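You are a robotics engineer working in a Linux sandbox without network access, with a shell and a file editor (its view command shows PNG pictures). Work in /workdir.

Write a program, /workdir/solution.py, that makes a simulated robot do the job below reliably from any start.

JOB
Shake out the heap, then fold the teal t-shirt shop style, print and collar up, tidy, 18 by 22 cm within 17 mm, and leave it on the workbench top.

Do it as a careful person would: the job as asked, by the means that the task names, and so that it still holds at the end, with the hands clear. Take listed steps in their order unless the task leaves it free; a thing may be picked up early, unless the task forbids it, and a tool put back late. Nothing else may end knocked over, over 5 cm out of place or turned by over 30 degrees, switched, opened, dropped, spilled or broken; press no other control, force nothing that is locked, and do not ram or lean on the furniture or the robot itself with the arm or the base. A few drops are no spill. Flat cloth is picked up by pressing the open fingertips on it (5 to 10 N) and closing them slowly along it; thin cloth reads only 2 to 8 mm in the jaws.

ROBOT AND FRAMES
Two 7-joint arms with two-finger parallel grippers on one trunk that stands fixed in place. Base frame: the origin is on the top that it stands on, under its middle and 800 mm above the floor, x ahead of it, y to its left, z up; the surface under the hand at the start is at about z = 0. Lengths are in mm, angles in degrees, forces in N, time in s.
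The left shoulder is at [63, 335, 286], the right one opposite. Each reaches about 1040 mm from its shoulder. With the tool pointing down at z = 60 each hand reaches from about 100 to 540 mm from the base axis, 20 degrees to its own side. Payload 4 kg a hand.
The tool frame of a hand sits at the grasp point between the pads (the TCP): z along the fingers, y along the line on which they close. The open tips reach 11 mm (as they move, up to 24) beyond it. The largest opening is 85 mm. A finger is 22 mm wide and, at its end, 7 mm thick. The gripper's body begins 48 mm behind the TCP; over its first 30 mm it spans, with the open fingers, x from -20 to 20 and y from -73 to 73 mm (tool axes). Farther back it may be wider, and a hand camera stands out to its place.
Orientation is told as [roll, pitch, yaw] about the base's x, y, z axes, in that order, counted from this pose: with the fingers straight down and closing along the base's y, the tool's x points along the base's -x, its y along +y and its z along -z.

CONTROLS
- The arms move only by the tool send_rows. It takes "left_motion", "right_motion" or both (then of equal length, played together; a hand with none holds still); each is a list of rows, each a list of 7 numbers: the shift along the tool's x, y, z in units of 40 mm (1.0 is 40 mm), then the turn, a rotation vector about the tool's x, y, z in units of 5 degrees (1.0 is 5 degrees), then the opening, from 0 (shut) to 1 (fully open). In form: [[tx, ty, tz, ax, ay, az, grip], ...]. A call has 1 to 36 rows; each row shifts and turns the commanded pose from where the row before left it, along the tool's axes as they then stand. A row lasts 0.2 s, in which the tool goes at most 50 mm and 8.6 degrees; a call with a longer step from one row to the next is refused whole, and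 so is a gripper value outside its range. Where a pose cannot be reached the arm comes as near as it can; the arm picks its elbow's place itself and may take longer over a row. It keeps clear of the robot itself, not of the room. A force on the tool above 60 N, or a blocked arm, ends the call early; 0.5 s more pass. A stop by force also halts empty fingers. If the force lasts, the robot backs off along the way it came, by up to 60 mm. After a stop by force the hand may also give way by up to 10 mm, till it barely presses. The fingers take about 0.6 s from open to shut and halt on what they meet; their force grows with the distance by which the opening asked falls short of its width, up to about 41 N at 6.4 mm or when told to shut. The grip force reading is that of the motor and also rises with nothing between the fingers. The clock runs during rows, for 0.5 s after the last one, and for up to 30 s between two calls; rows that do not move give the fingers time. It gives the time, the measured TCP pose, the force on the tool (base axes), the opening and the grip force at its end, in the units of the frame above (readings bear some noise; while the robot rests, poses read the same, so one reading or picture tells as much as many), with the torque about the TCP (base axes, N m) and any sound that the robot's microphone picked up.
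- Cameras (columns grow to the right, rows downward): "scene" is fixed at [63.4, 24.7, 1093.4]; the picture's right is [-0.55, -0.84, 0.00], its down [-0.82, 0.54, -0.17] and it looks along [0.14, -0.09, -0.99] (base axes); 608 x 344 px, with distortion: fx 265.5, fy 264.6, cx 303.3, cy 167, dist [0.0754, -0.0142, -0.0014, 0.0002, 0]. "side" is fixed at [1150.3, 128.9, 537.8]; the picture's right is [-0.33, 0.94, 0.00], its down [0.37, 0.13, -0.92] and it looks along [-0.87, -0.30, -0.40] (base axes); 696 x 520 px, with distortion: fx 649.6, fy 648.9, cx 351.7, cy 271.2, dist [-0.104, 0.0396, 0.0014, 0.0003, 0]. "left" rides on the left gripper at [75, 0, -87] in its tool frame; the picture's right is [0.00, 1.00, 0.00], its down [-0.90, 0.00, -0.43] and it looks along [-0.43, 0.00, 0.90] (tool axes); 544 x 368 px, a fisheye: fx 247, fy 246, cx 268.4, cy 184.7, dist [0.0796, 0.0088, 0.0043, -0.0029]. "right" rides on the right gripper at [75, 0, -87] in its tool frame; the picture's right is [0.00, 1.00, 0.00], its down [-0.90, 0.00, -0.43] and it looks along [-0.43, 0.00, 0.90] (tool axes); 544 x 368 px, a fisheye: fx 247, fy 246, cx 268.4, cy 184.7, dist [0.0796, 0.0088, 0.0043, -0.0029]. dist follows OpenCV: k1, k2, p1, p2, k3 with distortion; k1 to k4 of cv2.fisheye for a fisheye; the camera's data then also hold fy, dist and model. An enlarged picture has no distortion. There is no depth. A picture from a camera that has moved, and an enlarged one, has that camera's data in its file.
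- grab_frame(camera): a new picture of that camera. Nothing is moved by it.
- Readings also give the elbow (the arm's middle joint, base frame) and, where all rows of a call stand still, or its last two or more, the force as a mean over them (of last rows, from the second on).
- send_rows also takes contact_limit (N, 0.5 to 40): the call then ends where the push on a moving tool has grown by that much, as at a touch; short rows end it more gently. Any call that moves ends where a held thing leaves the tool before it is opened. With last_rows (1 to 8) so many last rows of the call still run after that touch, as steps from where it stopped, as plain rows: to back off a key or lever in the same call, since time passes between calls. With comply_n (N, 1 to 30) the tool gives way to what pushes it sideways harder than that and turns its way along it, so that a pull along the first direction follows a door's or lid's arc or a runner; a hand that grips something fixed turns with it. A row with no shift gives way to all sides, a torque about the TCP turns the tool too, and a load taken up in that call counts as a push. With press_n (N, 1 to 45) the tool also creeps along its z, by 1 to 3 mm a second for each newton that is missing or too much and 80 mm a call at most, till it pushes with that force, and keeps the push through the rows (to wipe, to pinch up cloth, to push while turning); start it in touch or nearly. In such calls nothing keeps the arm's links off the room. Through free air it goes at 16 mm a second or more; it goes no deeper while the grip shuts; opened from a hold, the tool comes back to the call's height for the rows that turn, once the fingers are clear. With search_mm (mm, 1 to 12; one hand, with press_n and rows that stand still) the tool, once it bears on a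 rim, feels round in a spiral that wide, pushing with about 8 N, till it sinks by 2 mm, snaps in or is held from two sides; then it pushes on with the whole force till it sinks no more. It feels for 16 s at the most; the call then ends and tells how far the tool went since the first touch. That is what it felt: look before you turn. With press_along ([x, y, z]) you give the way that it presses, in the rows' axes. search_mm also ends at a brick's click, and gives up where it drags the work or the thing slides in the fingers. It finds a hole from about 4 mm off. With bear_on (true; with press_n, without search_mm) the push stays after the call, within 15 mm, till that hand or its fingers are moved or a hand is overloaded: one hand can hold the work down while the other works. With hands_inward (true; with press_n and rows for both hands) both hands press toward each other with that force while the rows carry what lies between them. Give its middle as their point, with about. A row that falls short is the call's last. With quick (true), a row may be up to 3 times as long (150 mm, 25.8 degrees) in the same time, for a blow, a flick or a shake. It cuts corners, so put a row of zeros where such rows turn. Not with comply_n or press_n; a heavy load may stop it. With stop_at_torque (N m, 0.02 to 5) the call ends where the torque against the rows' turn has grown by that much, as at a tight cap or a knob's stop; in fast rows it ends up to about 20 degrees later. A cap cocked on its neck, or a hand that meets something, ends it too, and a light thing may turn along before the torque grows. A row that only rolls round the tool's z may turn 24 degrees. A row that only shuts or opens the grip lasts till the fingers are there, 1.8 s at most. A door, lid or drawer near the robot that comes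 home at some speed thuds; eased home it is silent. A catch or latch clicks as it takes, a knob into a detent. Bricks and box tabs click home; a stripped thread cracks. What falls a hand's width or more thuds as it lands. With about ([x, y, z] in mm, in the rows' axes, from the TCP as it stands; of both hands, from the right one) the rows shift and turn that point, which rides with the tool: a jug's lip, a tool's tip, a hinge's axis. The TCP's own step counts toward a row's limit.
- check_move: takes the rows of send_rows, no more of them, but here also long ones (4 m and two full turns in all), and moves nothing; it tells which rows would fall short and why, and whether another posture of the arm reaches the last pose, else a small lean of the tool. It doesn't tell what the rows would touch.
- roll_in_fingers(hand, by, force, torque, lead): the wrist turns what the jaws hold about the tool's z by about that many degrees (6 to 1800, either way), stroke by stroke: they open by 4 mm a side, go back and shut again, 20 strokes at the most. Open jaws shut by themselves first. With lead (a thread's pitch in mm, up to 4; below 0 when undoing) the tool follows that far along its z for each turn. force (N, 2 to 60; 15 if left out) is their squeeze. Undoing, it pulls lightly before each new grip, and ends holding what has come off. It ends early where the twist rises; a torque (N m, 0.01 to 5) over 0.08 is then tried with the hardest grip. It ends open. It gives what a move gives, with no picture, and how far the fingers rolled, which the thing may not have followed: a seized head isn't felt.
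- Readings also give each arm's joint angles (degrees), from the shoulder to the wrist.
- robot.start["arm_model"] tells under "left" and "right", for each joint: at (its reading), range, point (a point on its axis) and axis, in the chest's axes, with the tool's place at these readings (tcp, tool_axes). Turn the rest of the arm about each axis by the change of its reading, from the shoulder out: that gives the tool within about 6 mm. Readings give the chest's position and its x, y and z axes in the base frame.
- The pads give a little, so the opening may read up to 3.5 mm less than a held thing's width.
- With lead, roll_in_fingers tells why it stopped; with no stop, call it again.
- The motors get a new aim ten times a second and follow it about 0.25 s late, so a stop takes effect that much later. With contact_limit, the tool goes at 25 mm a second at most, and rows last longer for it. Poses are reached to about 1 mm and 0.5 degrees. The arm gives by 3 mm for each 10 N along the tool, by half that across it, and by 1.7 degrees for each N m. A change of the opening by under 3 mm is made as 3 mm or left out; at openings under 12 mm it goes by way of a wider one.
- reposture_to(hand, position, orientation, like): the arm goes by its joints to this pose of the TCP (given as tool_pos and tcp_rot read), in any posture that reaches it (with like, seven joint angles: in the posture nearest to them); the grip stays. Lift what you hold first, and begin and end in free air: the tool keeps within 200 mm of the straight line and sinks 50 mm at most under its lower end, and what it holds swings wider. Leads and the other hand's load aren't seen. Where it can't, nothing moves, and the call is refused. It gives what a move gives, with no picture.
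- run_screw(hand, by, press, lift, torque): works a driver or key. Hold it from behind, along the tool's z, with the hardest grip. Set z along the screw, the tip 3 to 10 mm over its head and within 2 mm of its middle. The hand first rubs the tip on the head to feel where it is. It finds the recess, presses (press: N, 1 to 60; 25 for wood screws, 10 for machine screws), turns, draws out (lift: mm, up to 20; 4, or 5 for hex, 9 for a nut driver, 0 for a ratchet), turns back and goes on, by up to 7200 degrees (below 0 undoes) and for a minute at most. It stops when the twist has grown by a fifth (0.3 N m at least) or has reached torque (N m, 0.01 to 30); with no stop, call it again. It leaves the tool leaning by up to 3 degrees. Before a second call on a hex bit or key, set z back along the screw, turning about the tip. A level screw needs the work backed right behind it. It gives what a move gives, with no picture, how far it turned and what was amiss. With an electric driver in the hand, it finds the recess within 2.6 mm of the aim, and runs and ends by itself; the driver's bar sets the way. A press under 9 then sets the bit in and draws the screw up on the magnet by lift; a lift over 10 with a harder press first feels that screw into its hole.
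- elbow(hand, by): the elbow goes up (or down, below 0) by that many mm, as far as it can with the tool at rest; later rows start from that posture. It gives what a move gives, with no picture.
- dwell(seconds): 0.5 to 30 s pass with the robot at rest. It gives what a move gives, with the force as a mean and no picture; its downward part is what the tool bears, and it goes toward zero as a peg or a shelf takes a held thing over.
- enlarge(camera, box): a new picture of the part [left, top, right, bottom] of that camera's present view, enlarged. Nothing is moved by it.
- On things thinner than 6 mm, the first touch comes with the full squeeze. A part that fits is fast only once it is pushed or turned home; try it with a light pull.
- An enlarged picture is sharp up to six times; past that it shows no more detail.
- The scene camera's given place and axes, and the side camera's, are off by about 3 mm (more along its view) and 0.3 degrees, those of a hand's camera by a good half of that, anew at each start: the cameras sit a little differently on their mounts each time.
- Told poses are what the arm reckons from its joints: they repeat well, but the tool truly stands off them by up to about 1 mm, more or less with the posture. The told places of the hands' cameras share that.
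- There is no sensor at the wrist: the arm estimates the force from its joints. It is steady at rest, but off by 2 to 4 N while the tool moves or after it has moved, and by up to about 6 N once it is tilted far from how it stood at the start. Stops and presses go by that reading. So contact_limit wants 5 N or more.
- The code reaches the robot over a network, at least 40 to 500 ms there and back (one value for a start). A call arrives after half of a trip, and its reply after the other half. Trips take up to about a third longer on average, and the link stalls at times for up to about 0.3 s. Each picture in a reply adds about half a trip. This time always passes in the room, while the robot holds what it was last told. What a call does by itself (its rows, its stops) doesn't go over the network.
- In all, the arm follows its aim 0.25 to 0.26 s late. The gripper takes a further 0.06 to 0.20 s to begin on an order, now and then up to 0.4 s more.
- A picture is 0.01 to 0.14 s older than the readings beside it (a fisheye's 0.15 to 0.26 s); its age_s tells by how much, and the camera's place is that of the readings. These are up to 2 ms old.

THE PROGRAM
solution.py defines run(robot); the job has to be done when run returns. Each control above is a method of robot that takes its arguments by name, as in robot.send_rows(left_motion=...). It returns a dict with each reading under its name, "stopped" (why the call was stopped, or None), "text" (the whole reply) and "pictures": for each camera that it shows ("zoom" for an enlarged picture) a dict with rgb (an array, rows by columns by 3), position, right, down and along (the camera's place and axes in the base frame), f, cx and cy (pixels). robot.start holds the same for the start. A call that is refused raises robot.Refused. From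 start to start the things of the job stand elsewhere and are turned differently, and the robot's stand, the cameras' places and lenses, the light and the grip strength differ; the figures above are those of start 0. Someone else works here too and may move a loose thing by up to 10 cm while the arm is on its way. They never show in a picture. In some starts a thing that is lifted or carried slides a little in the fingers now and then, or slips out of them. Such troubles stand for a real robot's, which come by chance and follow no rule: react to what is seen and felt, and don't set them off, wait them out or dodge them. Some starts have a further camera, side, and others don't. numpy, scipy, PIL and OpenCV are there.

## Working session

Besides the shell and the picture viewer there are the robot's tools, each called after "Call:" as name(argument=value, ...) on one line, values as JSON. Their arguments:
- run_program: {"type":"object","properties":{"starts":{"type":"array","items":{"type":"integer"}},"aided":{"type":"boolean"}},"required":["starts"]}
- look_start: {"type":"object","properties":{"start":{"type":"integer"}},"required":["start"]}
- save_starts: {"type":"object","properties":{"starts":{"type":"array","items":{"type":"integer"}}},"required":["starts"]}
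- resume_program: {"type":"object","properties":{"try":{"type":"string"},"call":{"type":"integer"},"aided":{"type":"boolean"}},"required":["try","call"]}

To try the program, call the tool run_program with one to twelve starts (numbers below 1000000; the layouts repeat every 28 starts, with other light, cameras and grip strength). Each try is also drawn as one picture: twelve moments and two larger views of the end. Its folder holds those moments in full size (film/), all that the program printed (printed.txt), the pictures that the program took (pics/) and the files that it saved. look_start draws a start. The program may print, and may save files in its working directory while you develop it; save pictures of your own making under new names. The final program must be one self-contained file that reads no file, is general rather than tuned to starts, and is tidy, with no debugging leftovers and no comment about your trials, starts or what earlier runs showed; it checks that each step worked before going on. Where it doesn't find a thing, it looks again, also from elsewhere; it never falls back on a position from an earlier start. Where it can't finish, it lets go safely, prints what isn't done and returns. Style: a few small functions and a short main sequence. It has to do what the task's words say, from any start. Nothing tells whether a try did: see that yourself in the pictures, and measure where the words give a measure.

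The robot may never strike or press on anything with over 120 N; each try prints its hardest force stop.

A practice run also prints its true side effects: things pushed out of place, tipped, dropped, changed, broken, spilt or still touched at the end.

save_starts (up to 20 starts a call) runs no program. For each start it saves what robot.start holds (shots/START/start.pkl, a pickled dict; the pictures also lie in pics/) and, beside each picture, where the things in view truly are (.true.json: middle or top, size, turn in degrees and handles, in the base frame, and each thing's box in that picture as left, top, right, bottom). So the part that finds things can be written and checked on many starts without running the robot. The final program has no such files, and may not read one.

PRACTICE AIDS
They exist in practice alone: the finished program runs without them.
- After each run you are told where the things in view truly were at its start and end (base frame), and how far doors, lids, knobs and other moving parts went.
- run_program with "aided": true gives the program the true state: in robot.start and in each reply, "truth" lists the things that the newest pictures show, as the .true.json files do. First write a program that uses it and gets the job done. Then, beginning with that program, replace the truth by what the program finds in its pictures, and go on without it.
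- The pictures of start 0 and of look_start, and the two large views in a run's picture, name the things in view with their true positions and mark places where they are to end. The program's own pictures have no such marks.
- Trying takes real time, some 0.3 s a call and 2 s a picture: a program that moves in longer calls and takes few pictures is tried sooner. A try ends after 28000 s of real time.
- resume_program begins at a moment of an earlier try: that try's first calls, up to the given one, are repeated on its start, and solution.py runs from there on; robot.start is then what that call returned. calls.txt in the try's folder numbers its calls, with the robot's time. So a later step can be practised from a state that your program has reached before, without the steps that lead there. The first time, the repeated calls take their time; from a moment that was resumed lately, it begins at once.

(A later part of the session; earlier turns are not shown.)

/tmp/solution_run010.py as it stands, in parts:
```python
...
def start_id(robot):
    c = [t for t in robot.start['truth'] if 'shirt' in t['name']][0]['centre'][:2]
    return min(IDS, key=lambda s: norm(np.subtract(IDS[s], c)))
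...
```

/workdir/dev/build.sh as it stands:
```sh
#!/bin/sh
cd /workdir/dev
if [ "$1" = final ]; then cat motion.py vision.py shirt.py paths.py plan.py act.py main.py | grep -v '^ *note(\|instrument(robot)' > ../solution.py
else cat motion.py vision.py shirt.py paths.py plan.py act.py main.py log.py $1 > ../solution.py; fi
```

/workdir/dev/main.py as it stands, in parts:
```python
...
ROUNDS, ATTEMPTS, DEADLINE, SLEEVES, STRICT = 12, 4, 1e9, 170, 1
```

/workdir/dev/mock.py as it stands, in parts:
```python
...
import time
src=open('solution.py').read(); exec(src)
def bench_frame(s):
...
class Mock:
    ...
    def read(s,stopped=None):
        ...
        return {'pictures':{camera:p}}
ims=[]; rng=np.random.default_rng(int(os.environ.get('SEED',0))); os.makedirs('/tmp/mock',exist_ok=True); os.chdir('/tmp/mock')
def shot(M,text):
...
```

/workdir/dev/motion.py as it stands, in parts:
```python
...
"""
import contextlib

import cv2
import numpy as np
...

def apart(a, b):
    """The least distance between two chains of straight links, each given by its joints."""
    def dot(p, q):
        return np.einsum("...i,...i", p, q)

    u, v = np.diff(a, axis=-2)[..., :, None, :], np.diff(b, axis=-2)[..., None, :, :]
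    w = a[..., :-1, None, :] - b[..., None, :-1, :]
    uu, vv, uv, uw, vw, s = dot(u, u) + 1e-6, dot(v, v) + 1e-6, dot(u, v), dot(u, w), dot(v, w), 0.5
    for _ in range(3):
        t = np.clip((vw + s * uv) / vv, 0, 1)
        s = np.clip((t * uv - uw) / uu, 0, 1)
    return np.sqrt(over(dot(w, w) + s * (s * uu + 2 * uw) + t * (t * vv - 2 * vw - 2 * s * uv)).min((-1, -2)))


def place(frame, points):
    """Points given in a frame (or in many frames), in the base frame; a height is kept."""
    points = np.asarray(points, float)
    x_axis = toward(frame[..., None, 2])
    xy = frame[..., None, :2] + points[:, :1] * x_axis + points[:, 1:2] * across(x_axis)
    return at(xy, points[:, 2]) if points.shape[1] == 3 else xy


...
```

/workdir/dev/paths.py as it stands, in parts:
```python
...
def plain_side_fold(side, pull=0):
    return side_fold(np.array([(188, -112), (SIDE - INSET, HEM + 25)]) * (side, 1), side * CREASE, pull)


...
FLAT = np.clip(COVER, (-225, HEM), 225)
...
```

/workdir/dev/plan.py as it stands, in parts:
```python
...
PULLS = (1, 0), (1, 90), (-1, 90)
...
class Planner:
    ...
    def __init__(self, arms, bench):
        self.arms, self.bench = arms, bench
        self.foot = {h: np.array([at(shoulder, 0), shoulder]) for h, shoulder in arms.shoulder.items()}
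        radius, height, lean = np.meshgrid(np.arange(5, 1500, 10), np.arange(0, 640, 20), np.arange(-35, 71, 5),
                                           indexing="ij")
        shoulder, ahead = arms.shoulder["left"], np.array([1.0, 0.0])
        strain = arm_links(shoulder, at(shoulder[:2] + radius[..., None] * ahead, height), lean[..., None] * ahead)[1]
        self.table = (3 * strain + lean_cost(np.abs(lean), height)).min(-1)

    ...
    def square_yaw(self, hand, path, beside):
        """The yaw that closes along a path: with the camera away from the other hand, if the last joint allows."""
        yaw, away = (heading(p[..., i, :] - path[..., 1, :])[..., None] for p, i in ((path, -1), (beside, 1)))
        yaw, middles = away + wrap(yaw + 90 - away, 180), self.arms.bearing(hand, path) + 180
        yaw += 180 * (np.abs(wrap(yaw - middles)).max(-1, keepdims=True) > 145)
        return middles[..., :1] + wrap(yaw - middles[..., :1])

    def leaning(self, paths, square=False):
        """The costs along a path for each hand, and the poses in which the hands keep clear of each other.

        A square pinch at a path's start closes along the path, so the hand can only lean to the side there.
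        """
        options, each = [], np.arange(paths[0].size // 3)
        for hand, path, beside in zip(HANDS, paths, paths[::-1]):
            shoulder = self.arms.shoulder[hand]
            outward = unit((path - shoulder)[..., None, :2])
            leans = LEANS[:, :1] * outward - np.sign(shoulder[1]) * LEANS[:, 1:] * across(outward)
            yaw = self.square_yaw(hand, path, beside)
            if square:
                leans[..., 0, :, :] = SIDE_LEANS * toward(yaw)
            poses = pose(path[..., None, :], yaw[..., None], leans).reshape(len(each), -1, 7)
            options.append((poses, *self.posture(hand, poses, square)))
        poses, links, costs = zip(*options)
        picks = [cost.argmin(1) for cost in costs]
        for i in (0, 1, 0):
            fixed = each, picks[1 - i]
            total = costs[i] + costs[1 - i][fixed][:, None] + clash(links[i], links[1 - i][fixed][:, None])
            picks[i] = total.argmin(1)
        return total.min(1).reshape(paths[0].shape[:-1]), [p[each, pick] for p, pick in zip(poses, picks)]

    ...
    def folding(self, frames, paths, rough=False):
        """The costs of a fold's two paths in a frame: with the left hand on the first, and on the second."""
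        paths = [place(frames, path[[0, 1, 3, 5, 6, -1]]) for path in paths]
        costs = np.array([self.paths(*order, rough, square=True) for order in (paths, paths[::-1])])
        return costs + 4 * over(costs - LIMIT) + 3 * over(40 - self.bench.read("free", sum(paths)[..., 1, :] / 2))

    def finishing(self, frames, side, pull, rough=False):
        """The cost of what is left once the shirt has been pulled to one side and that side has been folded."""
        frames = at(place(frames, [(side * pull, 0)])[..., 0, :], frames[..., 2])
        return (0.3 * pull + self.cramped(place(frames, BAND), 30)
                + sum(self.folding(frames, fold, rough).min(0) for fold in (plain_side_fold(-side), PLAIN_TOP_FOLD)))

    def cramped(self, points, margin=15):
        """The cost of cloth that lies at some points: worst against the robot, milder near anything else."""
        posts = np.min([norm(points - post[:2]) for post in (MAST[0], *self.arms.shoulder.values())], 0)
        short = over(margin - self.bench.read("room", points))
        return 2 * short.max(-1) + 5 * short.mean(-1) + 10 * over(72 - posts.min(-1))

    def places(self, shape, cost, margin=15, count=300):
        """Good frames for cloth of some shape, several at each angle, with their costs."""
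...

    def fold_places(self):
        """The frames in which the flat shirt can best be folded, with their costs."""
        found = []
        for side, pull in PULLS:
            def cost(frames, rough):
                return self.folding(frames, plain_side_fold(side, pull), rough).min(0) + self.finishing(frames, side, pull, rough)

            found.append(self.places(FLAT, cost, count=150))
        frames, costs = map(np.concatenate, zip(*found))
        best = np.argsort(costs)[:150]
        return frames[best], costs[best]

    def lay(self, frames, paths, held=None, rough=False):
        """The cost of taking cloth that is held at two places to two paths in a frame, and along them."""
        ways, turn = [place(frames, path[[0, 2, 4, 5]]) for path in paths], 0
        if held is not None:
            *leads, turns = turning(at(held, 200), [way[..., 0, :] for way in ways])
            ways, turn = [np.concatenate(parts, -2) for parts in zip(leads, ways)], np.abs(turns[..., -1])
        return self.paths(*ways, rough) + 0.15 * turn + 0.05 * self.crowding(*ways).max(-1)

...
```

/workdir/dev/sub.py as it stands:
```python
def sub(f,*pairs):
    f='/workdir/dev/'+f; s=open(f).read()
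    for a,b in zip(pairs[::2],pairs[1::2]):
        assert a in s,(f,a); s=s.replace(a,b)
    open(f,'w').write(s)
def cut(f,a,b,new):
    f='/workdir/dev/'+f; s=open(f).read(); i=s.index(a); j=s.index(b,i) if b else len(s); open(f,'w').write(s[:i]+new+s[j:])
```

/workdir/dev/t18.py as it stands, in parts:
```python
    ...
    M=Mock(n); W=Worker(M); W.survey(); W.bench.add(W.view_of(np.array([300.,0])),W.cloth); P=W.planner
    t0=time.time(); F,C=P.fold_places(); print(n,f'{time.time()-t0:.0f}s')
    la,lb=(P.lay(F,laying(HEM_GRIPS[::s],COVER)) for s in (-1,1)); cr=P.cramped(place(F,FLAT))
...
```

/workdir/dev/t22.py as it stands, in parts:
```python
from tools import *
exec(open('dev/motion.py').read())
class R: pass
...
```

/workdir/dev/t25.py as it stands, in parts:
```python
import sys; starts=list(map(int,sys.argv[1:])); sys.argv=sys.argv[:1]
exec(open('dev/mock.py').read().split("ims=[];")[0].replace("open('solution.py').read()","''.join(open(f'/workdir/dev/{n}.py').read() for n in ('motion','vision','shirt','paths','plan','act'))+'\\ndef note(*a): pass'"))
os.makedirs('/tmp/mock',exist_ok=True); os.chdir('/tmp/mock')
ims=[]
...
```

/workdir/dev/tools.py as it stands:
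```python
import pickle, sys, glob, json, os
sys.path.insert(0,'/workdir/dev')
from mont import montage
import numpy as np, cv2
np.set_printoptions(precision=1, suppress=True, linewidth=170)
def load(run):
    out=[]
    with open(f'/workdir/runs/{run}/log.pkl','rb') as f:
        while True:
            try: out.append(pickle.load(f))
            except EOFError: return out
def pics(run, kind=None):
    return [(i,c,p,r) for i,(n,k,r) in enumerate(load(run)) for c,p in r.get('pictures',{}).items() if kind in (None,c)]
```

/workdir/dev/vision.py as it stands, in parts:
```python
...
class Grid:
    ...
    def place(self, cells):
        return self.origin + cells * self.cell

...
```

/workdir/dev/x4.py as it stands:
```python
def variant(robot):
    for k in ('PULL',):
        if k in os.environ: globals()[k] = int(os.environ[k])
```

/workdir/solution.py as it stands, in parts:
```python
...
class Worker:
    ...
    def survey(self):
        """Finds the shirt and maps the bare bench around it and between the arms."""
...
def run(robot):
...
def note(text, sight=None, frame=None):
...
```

```bash
cd /workdir; cat > /tmp/e.py <<'E'
import sys; sys.path.insert(0,'/workdir/dev')
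from sub import *
sub('plan.py','''            yaw = self.square_yaw(hand, path, beside)
''','''            yaw = self.square_yaw(hand, path, beside) if square else np.zeros(1)
''')
E
python3 /tmp/e.py; dev/build.sh x4.py; rm -f v/a.png; V=1 python3 dev/mock.py 0 4 2 16 2>&1 | cut -c1-190
```

```text
  0 tip [] {'strain': 12, 'j7': 105, 'arm': 320, 'mast': 263, 'cam': 236, 'post': 220}
  lay [] {'strain': 1, 'j7': 118, 'arm': 171, 'mast': 129, 'cam': 154, 'post': 137}
  lay [] {'strain': 9, 'j7': 108, 'arm': 173, 'mast': 193, 'cam': 134, 'post': 179}
  side [] {'strain': 0, 'j7': 123, 'arm': 232, 'mast': 252, 'cam': 202, 'post': 272}
  side [] {'strain': 0, 'j7': 109, 'arm': 157, 'mast': 145, 'cam': 115, 'post': 102}
  top [] {'strain': 0, 'j7': 111, 'arm': 120, 'mast': 165, 'cam': 170, 'post': 148}
Folded to 180 by 222 mm. True

0: sim 175 cpu 88
NOTE #12 t=9.8 area 29092 share 0.18 print 0 folding -
PLAN fold_places (array([[ 176.,    0.,   22.],        [ 200.,    0.,   22.], 25.9s
NOTE #12 t=9.8 sleeve hand 214 164 best place [176.   0.  22.] 93
PLAN strip (array([260., -12.]), array([ 464., -288., -142.])) 0.7s
NOTE #27 t=39.8 area 46020 share 0.27 print 0 folding -
NOTE #27 t=39.8 chosen [ 200. -336.  120.] costs [8, 259]
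NOTE #46 t=71.0 area 110948 share 0.69 print 60 folding -
PLAN fold_places (array([[ 176.,    0.,   22.],        [ 200.,    0.,   22.], 24.7s
NOTE #46 t=71.0 option 1 reach 0 lay 90 folding 100 goal [224. -24.  22.]
NOTE #46 t=71.0 option -1 reach 169 lay 144 folding 100 goal [224. -24.  22.]
NOTE #46 t=71.0 chosen [224. -24.  22.] costs [190, 413]
NOTE #65 t=103.2 area 143976 share 1.00 print 60 folding -
NOTE #65 t=103.2 fold cost 162 own 127 via [[[222, -116], [302, -116], [41, -116]], [[129, -398], [209, -398], [134, -398]]]
NOTE #65 t=103.2 fold cost 162 own 127 via [[[222, -116], [302, -116], [41, -116]], [[129, -398], [209, -398], [134, -398]]]
NOTE #79 t=126.1 rect [336. 433.] made 1 low [-248. -420.] high [88. 13.] fill 0.75 print 40 frame [288.  -3.  24.]
NOTE #79 t=126.1 fold cost 13 own 13 via [[[-222, -115], [-222, -115], [35, -115]], [[-129, -402], [-129, -402], [-58, -402]]]
NOTE #93 t=149.0 rect [180. 434.] made 2 low [ -90. -421.] high [90. 13.] fill 0.96 print 0 frame [287.  -3.  24.]
NOTE #93 t=149.0 fold cost 35 own 38 via [[[-65, -27], [-65, -27], [-65, -421]], [[72, -29], [72, -29], [72, -419]]]
NOTE #108 t=175.2 rect [180. 222.] made 3 low [ -90. -209.] high [90. 13.] fill 0.98 print 11932 frame [ 372. -197.   24.]
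NOTE #109 t=175.2 end

  4 tip ['r strain 0 j7 173 z 266'] {'strain': 0, 'j7': 107, 'arm': 309, 'mast': 166, 'cam': 236, 'post': 89}
  lay [] {'strain': 0, 'j7': 105, 'arm': 180, 'mast': 158, 'cam': 132, 'post': 98}
  lay [] {'strain': 7, 'j7': 142, 'arm': 142, 'mast': 101, 'cam': 123, 'post': 97}
  side [] {'strain': 0, 'j7': 134, 'arm': 268, 'mast': 255, 'cam': 202, 'post': 256}
  side [] {'strain': 3, 'j7': 113, 'arm': 170, 'mast': 129, 'cam': 132, 'post': 112}
  top [] {'strain': 0, 'j7': 116, 'arm': 103, 'mast': 150, 'cam': 142, 'post': 77}
Folded to 179 by 221 mm. True

4: sim 175 cpu 87
NOTE #12 t=9.8 area 28732 share 0.18 print 0 folding -
PLAN fold_places (array([[ 176.,   24.,   22.],        [ 152.,   24.,   30.], 23.6s
NOTE #12 t=9.8 sleeve hand 238 278 best place [176.  24.  22.] 118
PLAN strip (array([ 494., -264.]), array([152.,  72.,  45.])) 0.7s
NOTE #27 t=39.6 area 45932 share 0.27 print 0 folding -
NOTE #27 t=39.6 chosen [440. -72. -45.] costs [234, 8]
NOTE #47 t=71.9 area 110996 share 0.69 print 56 folding -
PLAN fold_places (array([[ 176.,   24.,   22.],        [ 128.,    0.,   30.], 24.3s
NOTE #47 t=71.9 option 1 reach 174 lay 109 folding 193 goal [176.   0.  30.]
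NOTE #47 t=71.9 option -1 reach 4 lay 139 folding 151 goal [152.  24.  30.]
NOTE #47 t=71.9 chosen [152.  24.  30.] costs [476, 294]
NOTE #65 t=103.0 area 144236 share 1.00 print 52 folding -
NOTE #65 t=103.0 fold cost 171 own 44 via [[[183, -113], [233, -113], [50, -113]], [[131, -395], [181, -395], [102, -395]]]
NOTE #65 t=103.0 fold cost 171 own 44 via [[[183, -113], [233, -113], [50, -113]], [[131, -395], [181, -395], [102, -395]]]
NOTE #79 t=125.5 rect [336. 433.] made 1 low [-247. -420.] high [89. 13.] fill 0.75 print 36 frame [221.  66.  26.]
NOTE #79 t=125.5 fold cost 28 own 28 via [[[-221, -115], [-221, -115], [36, -115]], [[-130, -396], [-130, -396], [-56, -396]]]
NOTE #94 t=149.1 rect [179. 432.] made 2 low [ -90. -419.] high [90. 13.] fill 0.97 print 0 frame [220.  66.  26.]
NOTE #94 t=149.1 fold cost 30 own 35 via [[[-71, -29], [-71, -29], [-71, -419]], [[69, -26], [69, -26], [69, -422]]]
NOTE #109 t=175.1 rect [179. 221.] made 3 low [ -90. -208.] high [90. 13.] fill 0.98 print 11928 frame [ 314. -124.   26.]
NOTE #110 t=175.1 end

  2 tip [] {'strain': 2, 'j7': 140, 'arm': 241, 'mast': 212, 'cam': 165, 'post': 162}
  lay [] {'strain': 0, 'j7': 135, 'arm': 178, 'mast': 160, 'cam': 146, 'post': 109}
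  lay [] {'strain': 19, 'j7': 143, 'arm': 171, 'mast': 105, 'cam': 123, 'post': 105}
  side [] {'strain': 0, 'j7': 111, 'arm': 267, 'mast': 243, 'cam': 210, 'post': 244}
  side [] {'strain': 9, 'j7': 114, 'arm': 239, 'mast': 160, 'cam': 190, 'post': 161}
  top ['r strain 16 j7 -92 z -0', 'r strain 17 j7 -92 z 18'] {'strain': 19, 'j7': 130, 'arm': 164, 'mast': 144, 'cam': 88, 'post': 141}
Folded to 180 by 221 mm. True

2: sim 181 cpu 89
NOTE #18 t=14.7 area 27532 share 0.18 print 0 folding -
PLAN fold_places (array([[ 176.,    0.,  158.],        [ 176.,    0.,  150.], 25.9s
NOTE #18 t=14.7 sleeve hand 173 173 best place [176.   0. 158.] 82
PLAN strip (array([ 170., -102.]), array([344., 336., -22.])) 0.8s
NOTE #34 t=43.4 area 45884 share 0.27 print 0 folding -
NOTE #34 t=43.4 chosen [ 488.  168. -120.] costs [5]
NOTE #54 t=75.3 area 111104 share 0.69 print 44 folding -
PLAN fold_places (array([[ 176.,    0.,  158.],        [ 176.,    0.,  150.], 26.0s
NOTE #54 t=75.3 option 1 reach 349 lay 127 folding 85 goal [176.   0. 150.]
NOTE #54 t=75.3 option -1 reach 6 lay 55 folding 123 goal [440. 312. -45.]
NOTE #54 t=75.3 chosen [440. 312. -45.] costs [560, 184]
NOTE #74 t=109.2 area 144072 share 1.00 print 48 folding -
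NOTE #74 t=109.2 fold cost 155 own 28 via [[[201, -113], [281, -113], [62, -113]], [[129, -398], [209, -398], [134, -398]]]
NOTE #74 t=109.2 fold cost 155 own 28 via [[[201, -113], [281, -113], [62, -113]], [[129, -398], [209, -398], [134, -398]]]
NOTE #88 t=132.1 rect [336. 433.] made 1 low [-248. -420.] high [88. 13.] fill 0.74 print 8 frame [494. 261. 316.]
NOTE #88 t=132.1 fold cost 41 own 15 via [[[-222, -115], [-222, -115], [35, -115]], [[-129, -373], [-129, -373], [-57, -373]]]
NOTE #103 t=155.9 rect [180. 433.] made 2 low [ -90. -420.] high [90. 13.] fill 0.96 print 0 frame [493. 262. 316.]
NOTE #103 t=155.9 fold cost 42 own 43 via [[[-70, -30], [-70, -30], [-70, -418]], [[65, -25], [65, -25], [65, -423]]]
NOTE #119 t=181.4 rect [180. 221.] made 3 low [ -90. -208.] high [90. 13.] fill 0.98 print 11924 frame [345. 109. 316.]
NOTE #120 t=181.4 end

  16 tip [] {'strain': 3, 'j7': 130, 'arm': 264, 'mast': 273, 'cam': 251, 'post': 343}
  lay [] {'strain': 0, 'j7': 117, 'arm': 174, 'mast': 146, 'cam': 177, 'post': 174}
  lay [] {'strain': 23, 'j7': 139, 'arm': 188, 'mast': 244, 'cam': 122, 'post': 196}
  side [] {'strain': 10, 'j7': 118, 'arm': 166, 'mast': 158, 'cam': 100, 'post': 85}
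  side [] {'strain': 0, 'j7': 126, 'arm': 257, 'mast': 256, 'cam': 202, 'post': 283}
  top [] {'strain': 0, 'j7': 113, 'arm': 129, 'mast': 191, 'cam': 144, 'post': 141}
Folded to 179 by 220 mm. True

16: sim 174 cpu 84
NOTE #12 t=9.8 area 28736 share 0.18 print 0 folding -
PLAN fold_places (array([[ 368.,   72., -180.],        [ 416.,   72., -172.], 25.0s
NOTE #12 t=9.8 sleeve hand 285 247 best place [ 368.   72. -180.] 113
PLAN strip (array([422., 510.]), array([368.,  48., 172.])) 0.6s
NOTE #28 t=38.7 area 46044 share 0.28 print 0 folding -
NOTE #28 t=38.7 chosen [224. 336.  60.] costs [7, 447]
NOTE #47 t=69.9 area 111156 share 0.69 print 44 folding -
PLAN fold_places (array([[ 344.,   48., -180.],        [ 368.,   72., -180.], 23.9s
NOTE #47 t=69.9 option 1 reach 0 lay 143 folding 94 goal [320.  72. 172.]
NOTE #47 t=69.9 option -1 reach 201 lay 303 folding 94 goal [320.  72. 172.]
NOTE #47 t=69.9 chosen [320.  72. 172.] costs [237, 598]
NOTE #67 t=103.6 area 144028 share 1.00 print 64 folding -
NOTE #67 t=103.6 fold cost 99 own 46 via [[[129, -399], [129, -399], [54, -399]], [[221, -114], [221, -114], [-38, -114]]]
NOTE #67 t=103.6 fold cost 99 own 46 via [[[129, -399], [129, -399], [54, -399]], [[221, -114], [221, -114], [-38, -114]]]
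NOTE #82 t=127.2 rect [334. 434.] made 1 low [-246. -420.] high [88. 14.] fill 0.75 print 32 frame [346.  75. 176.]
NOTE #82 t=127.2 fold cost 66 own 6 via [[[-128, -396], [-128, -396], [-58, -396]], [[-180, -114], [-180, -114], [-7, -114]]]
NOTE #96 t=149.5 rect [179. 434.] made 2 low [ -89. -421.] high [89. 13.] fill 0.96 print 0 frame [347.  73. 176.]
NOTE #96 t=149.5 fold cost 39 own 40 via [[[-69, -30], [-69, -30], [-69, -418]], [[67, -27], [67, -27], [67, -421]]]
NOTE #111 t=174.3 rect [179. 220.] made 3 low [ -89. -207.] high [89. 13.] fill 0.99 print 11912 frame [362. 286. 176.]
NOTE #112 t=174.3 end
```

View /workdir/v/a.png

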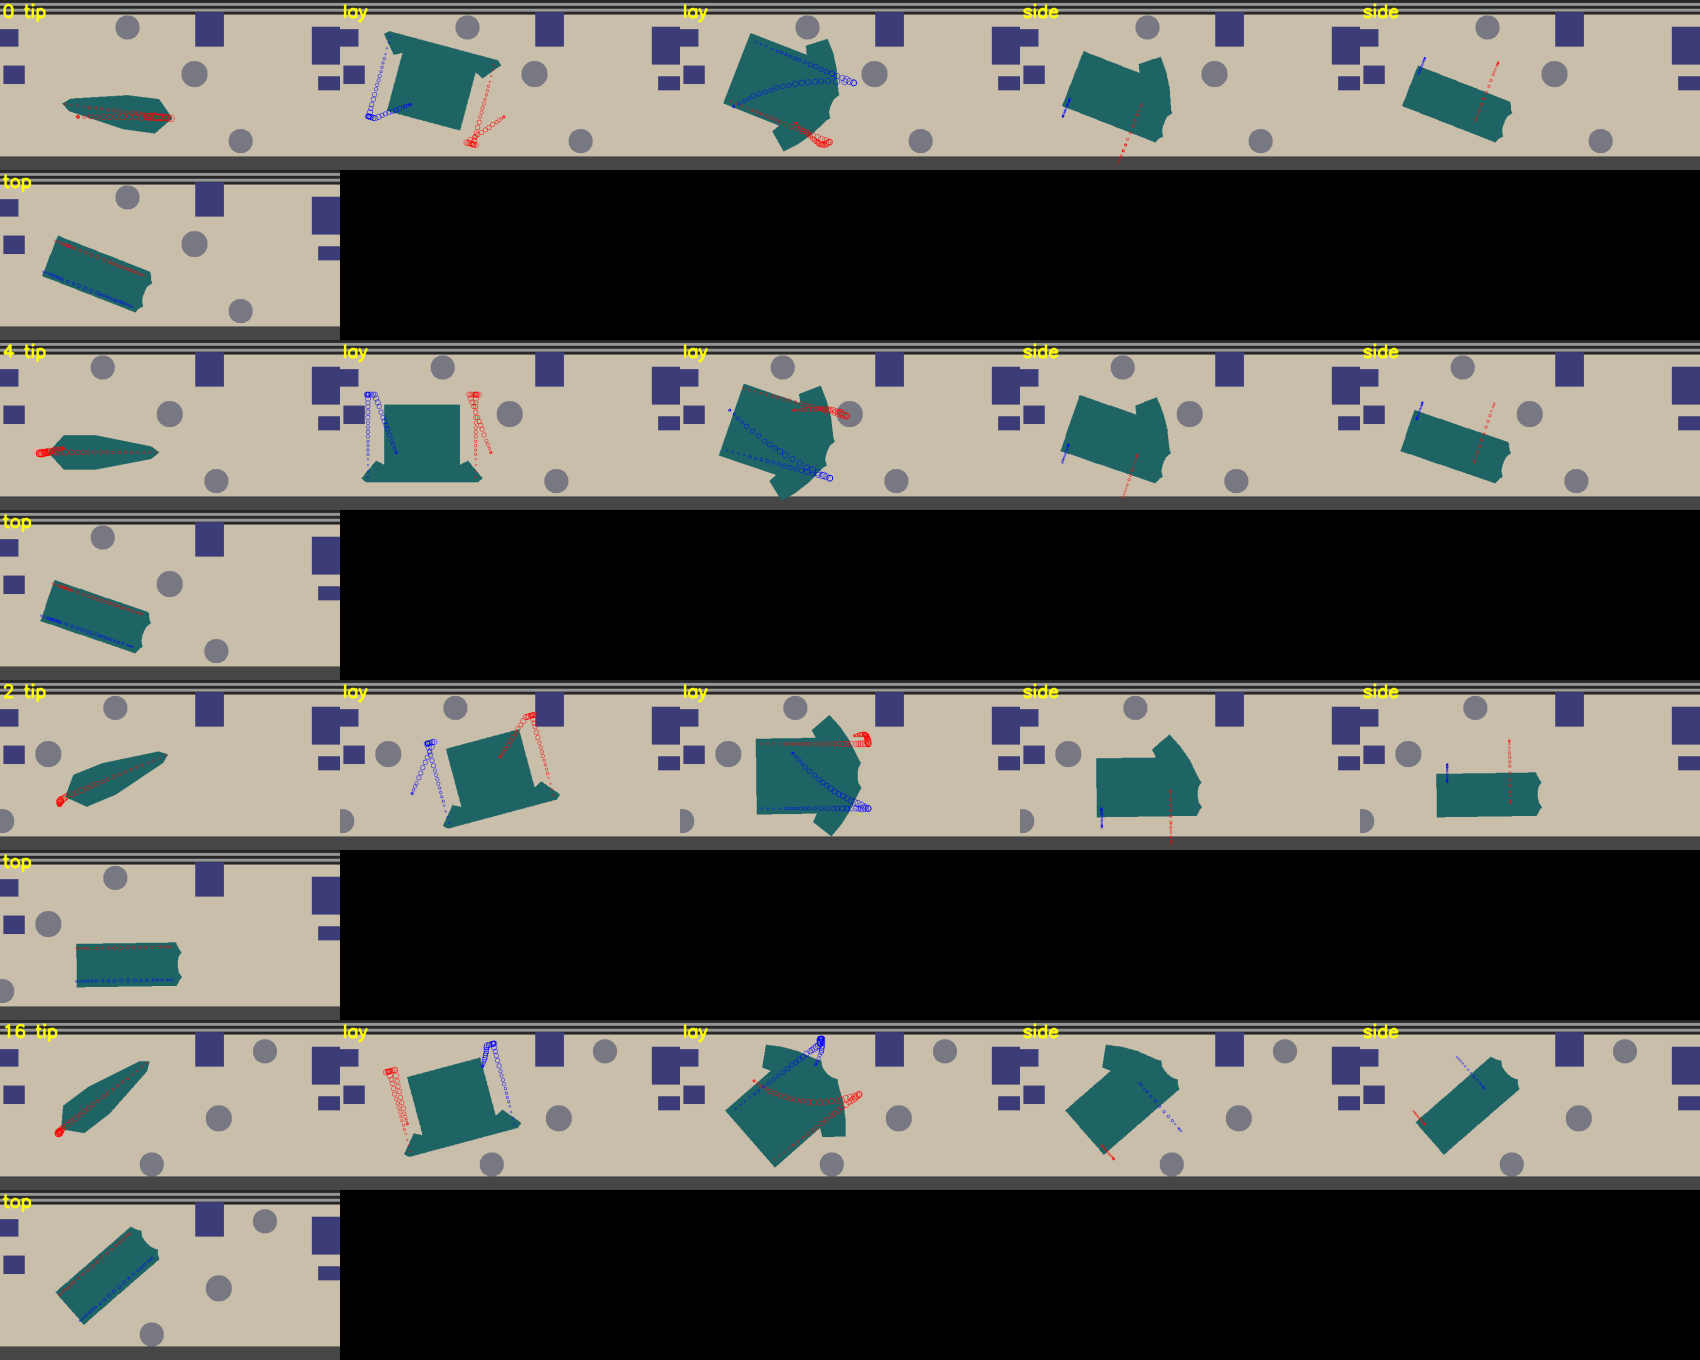

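```bash
cd /workdir; cat > /tmp/e.py <<'E'
import sys; sys.path.insert(0,'/workdir/dev')
from sub import *
cut('plan.py','    def fold_places(self):','    def lay(self, frames','''    def fold_places(self):
        """The frames in which the flat shirt can best be folded, with their costs."""
        def cost(frames, rough):
            return np.min([self.folding(frames, plain_side_fold(side, pull), rough).min(0)
                           + self.finishing(frames, side, pull, rough) for side, pull in PULLS[:1 if rough else None]], 0)

        if self.sites is None:
            frames, costs = self.places(FLAT, cost, count=220)
            self.sites = frames[np.argsort(costs)[:90]]
        return self.sites, self.cramped(place(self.sites, FLAT)) + cost(self.sites, False)

''')
sub('plan.py','''        self.arms, self.bench = arms, bench
''','''        self.arms, self.bench, self.sites = arms, bench, None
''')
E
python3 /tmp/e.py; rm -f v/a.png; (python3 dev/t18.py 0 4 2 16 6 9)
```

```text
0 32s
   [224.   0.  22.] C 126 cr 38 pull 0 s 32 24 top 32 lay L 109 R 38
   [ 464. -336. -135.] C 271 cr 2 pull 0 s 13 109 top 146 lay L 50 R 140
   [320. -48.   0.] C 201 cr 0 pull 0 s 50 99 top 52 lay L 179 R 406
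4 34s
   [176.   0.  30.] C 178 cr 2 pull 0 s 1 57 top 111 lay L 111 R 89
   [ 464. -312. -135.] C 328 cr 39 pull 0 s 22 94 top 172 lay L 31 R 140
   [128.   0.  52.] C 508 cr 27 pull 90 s 233 0 top 159 lay L 143 R 1112
2 30s
   [176.   0. 150.] C 85 cr 2 pull -90 s 20 0 top 36 lay L 111 R 89
   [464. 336. -45.] C 139 cr 2 pull 0 s 2 13 top 122 lay L 50 R 140
   [296.  24. 172.] C 91 cr 0 pull 0 s 25 2 top 64 lay L 233 R 163
16 28s
   [272.  48. 165.] C 172 cr 0 pull 0 s 58 75 top 39 lay L 113 R 75
   [ 416.   96. -172.] C 122 cr 0 pull 0 s 51 25 top 47 lay L 266 R 203
   [464. 336. -45.] C 329 cr 0 pull 0 s 190 13 top 126 lay L 48 R 150
6 35s
   [ 368. -168. -158.] C 735 cr 164 pull 90 s 340 122 top 83 lay L 1238 R 359
   [344. 168. -22.] C 936 cr 149 pull -90 s 510 89 top 110 lay L 1390 R 207
   [224.  24. 158.] C 1138 cr 161 pull 90 s 445 385 top 73 lay L 377 R 306
9 36s
   [248. 288.   0.] C 854 cr 148 pull 0 s 501 125 top 71 lay L 5754 R 199
   [ 368. -168. -158.] C 784 cr 184 pull 90 s 344 147 top 82 lay L 1229 R 318
   [176.   0. 150.] C 1120 cr 141 pull 90 s 483 171 top 257 lay L 330 R 250
```

```bash
cd /workdir; cat > dev/t26.py <<'E'
import sys; sys.argv=sys.argv[:1]
exec(open('dev/mock.py').read().split("ims=[];")[0].replace("open('solution.py').read()","''.join(open(f'/workdir/dev/{n}.py').read() for n in ('motion','vision','shirt','paths','plan','act'))+'\\ndef note(*a): pass'"))
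os.makedirs('/tmp/mock',exist_ok=True); os.chdir('/tmp/mock')
import cProfile,pstats
M=Mock(0); W=Worker(M); W.survey(); P=W.planner
cProfile.run('P.fold_places()','/tmp/prof'); pstats.Stats('/tmp/prof').sort_stats('cumtime').print_stats(16)
E
python3 dev/t26.py | tail -22 | cut -c1-150
```

```text
   Ordered by: cumulative time
   List reduced from 143 to 16 due to restriction <16>

   ncalls  tottime  percall  cumtime  percall filename:lineno(function)
        1    0.000    0.000   35.025   35.025 {built-in method builtins.exec}
        1    0.000    0.000   35.025   35.025 <string>:1(<module>)
        1    0.000    0.000   35.025   35.025 <string>:805(fold_places)
       50    0.002    0.000   33.476    0.670 <string>:807(cost)
      162    0.029    0.000   33.237    0.205 <string>:774(folding)
      324    0.020    0.000   33.080    0.102 <string>:766(paths)
       36    0.225    0.006   31.271    0.869 <string>:743(leaning)
        1    0.019    0.019   25.088   25.088 <string>:792(places)
      864   11.936    0.014   24.927    0.029 <string>:76(apart)
  288/132    0.018    0.000   23.290    0.176 {built-in method builtins.sum}
       54    0.003    0.000   22.764    0.422 <string>:780(finishing)
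      162    0.001    0.000   22.588    0.139 <string>:784(<genexpr>)
       72    0.551    0.008   15.881    0.221 <string>:719(posture)
      108    0.040    0.000   14.990    0.139 <string>:664(clash)
     5184    0.176    0.000    8.463    0.002 <string>:78(dot)
```

```bash
cd /workdir; cat > /tmp/e.py <<'E'
import sys; sys.path.insert(0,'/workdir/dev')
from sub import *
cut('motion.py','def apart(a, b):','def place(frame','''def apart(a, b):
    """The least distance between two chains of straight links, each given by its joints."""
    def dot(p, q):
        return np.einsum("i...,i...", p, q)

    a, b = (np.moveaxis(np.array(chain, np.float32, ndmin=max(a.ndim, b.ndim)), (-2, -1), (0, 1)).copy() for chain in (a, b))
    least = np.inf
    for (p, u), (q, v) in itertools.product(zip(a, np.diff(a, axis=0)), zip(b, np.diff(b, axis=0))):
        w, s = p - q, 0.5
        uu, vv, uv, uw, vw = dot(u, u) + 1e-3, dot(v, v) + 1e-3, dot(u, v), dot(u, w), dot(v, w)
        for _ in range(3):
            t = np.clip((vw + s * uv) / vv, 0, 1)
            s = np.clip((t * uv - uw) / uu, 0, 1)
        nearest = w + s * u - t * v
        least = np.minimum(least, dot(nearest, nearest))
    return np.sqrt(least)


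''')
sub('motion.py','import contextlib\n','import contextlib\nimport itertools\n')
E
python3 /tmp/e.py; python3 dev/t26.py | tail -22 | cut -c1-150;  python3 dev/t18.py 0
```

```text
   Ordered by: cumulative time
   List reduced from 151 to 16 due to restriction <16>

   ncalls  tottime  percall  cumtime  percall filename:lineno(function)
        1    0.000    0.000   18.410   18.410 {built-in method builtins.exec}
        1    0.000    0.000   18.410   18.410 <string>:1(<module>)
        1    0.001    0.001   18.410   18.410 <string>:810(fold_places)
       50    0.002    0.000   16.940    0.339 <string>:812(cost)
      162    0.030    0.000   16.722    0.103 <string>:779(folding)
      324    0.019    0.000   16.565    0.051 <string>:771(paths)
       36    0.244    0.007   14.855    0.413 <string>:748(leaning)
        1    0.016    0.016   14.430   14.430 <string>:797(places)
  288/132    0.013    0.000   11.136    0.084 {built-in method builtins.sum}
       54    0.003    0.000   10.902    0.202 <string>:785(finishing)
      162    0.001    0.000   10.747    0.066 <string>:789(<genexpr>)
       72    0.555    0.008    9.439    0.131 <string>:724(posture)
      864    3.821    0.004    8.433    0.010 <string>:77(apart)
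      108    0.031    0.000    4.971    0.046 <string>:669(clash)
       72    0.577    0.008    3.302    0.046 <string>:133(arm_links)
     7513    0.055    0.000    2.171    0.000 <string>:33(norm)


0 20s
   [224.   0.  22.] C 126 cr 38 pull 0 s 32 24 top 32 lay L 109 R 38
   [ 464. -336. -135.] C 271 cr 2 pull 0 s 13 109 top 146 lay L 50 R 140
   [320. -48.   0.] C 201 cr 0 pull 0 s 50 99 top 52 lay L 179 R 406
```

```bash
cd /workdir; grep -n "itertools\|self.sites" dev/motion.py dev/plan.py | head; ls runs | tail -3; cat > dev/x8.py <<'E'
def variant(robot):
    global PULL, DEADLINE, STRICT, ATTEMPTS
    s = start_id(robot)
    DEADLINE, STRICT, ATTEMPTS = 400, 0, 1
    PULL = {0: 16, 3: 0, 5: 16, 12: 8, 4: 16, 7: 0, 10: 8, 11: 16, 2: 16, 14: 8, 16: 16, 6: 16, 9: 16}[s]
    print('variant', s, PULL)
    by_hem, count = Worker.lay_by_hem, []
    def lay_by_hem(w, *a):
        global SLEEVES
        r = by_hem(w, *a)
        if r:
            count.append(1)
            if len(count) > 1: SLEEVES = 140
        return r
    Worker.lay_by_hem = lay_by_hem
E
dev/build.sh x8.py; rm -f v/a.png; python3 dev/mock.py 3 7 6 2>&1 | cut -c1-170
```

```text
dev/motion.py:7:import itertools
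dev/motion.py:84:    for (p, u), (q, v) in itertools.product(zip(a, np.diff(a, axis=0)), zip(b, np.diff(b, axis=0))):
dev/plan.py:38:        self.arms, self.bench, self.sites = arms, bench, None
dev/plan.py:171:        if self.sites is None:
dev/plan.py:173:            self.sites = frames[np.argsort(costs)[:90]]
dev/plan.py:174:        return self.sites, self.cramped(place(self.sites, FLAT)) + cost(self.sites, False)
011_start6
011_start7
011_start9
variant 3 0
  3 tip ['r strain 0 j7 -173 z 293'] {'strain': 10, 'j7': 105, 'arm': 290, 'mast': 326, 'cam': 190, 'post': 336}
  lay [] {'strain': 5, 'j7': 106, 'arm': 172, 'mast': 129, 'cam': 151, 'post': 147}
  lay [] {'strain': 9, 'j7': 108, 'arm': 173, 'mast': 193, 'cam': 133, 'post': 179}
  side [] {'strain': 0, 'j7': 123, 'arm': 234, 'mast': 252, 'cam': 202, 'post': 273}
  side [] {'strain': 3, 'j7': 109, 'arm': 159, 'mast': 145, 'cam': 116, 'post': 104}
  top [] {'strain': 0, 'j7': 111, 'arm': 125, 'mast': 152, 'cam': 168, 'post': 145}
Folded to 180 by 221 mm. True

3: sim 176 cpu 62
variant 7 0
  7 tip [] {'strain': 0, 'j7': 106, 'arm': 312, 'mast': 166, 'cam': 236, 'post': 89}
  lay [] {'strain': 0, 'j7': 105, 'arm': 180, 'mast': 157, 'cam': 128, 'post': 99}
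  lay [] {'strain': 0, 'j7': 142, 'arm': 160, 'mast': 115, 'cam': 122, 'post': 106}
  side [] {'strain': 12, 'j7': 132, 'arm': 122, 'mast': 93, 'cam': 90, 'post': 55}
  side [] {'strain': 0, 'j7': 130, 'arm': 257, 'mast': 246, 'cam': 208, 'post': 251}
  top [] {'strain': 0, 'j7': 121, 'arm': 107, 'mast': 140, 'cam': 133, 'post': 84}
Folded to 179 by 220 mm. True

7: sim 175 cpu 61
variant 6 16
  6 tip [] {'strain': 0, 'j7': 125, 'arm': 358, 'mast': 335, 'cam': 236, 'post': 259}
  lay [] {'strain': 0, 'j7': 131, 'arm': 190, 'mast': 212, 'cam': 190, 'post': 187}
  lay ['l strain 19 j7 -39 z 305', 'l strain 19 j7 -79 z 333'] {'strain': 30, 'j7': 150, 'arm': 178, 'mast': 154, 'cam': 143, 'post': 126}
  side [] {'strain': 9, 'j7': 115, 'arm': 136, 'mast': 114, 'cam': 123, 'post': 83}
  side [] {'strain': 0, 'j7': 127, 'arm': 218, 'mast': 249, 'cam': 116, 'post': 209}
  top [] {'strain': 1, 'j7': 126, 'arm': 145, 'mast': 129, 'cam': 91, 'post': 120}
Folded to 179 by 221 mm. True

6: sim 177 cpu 57
```

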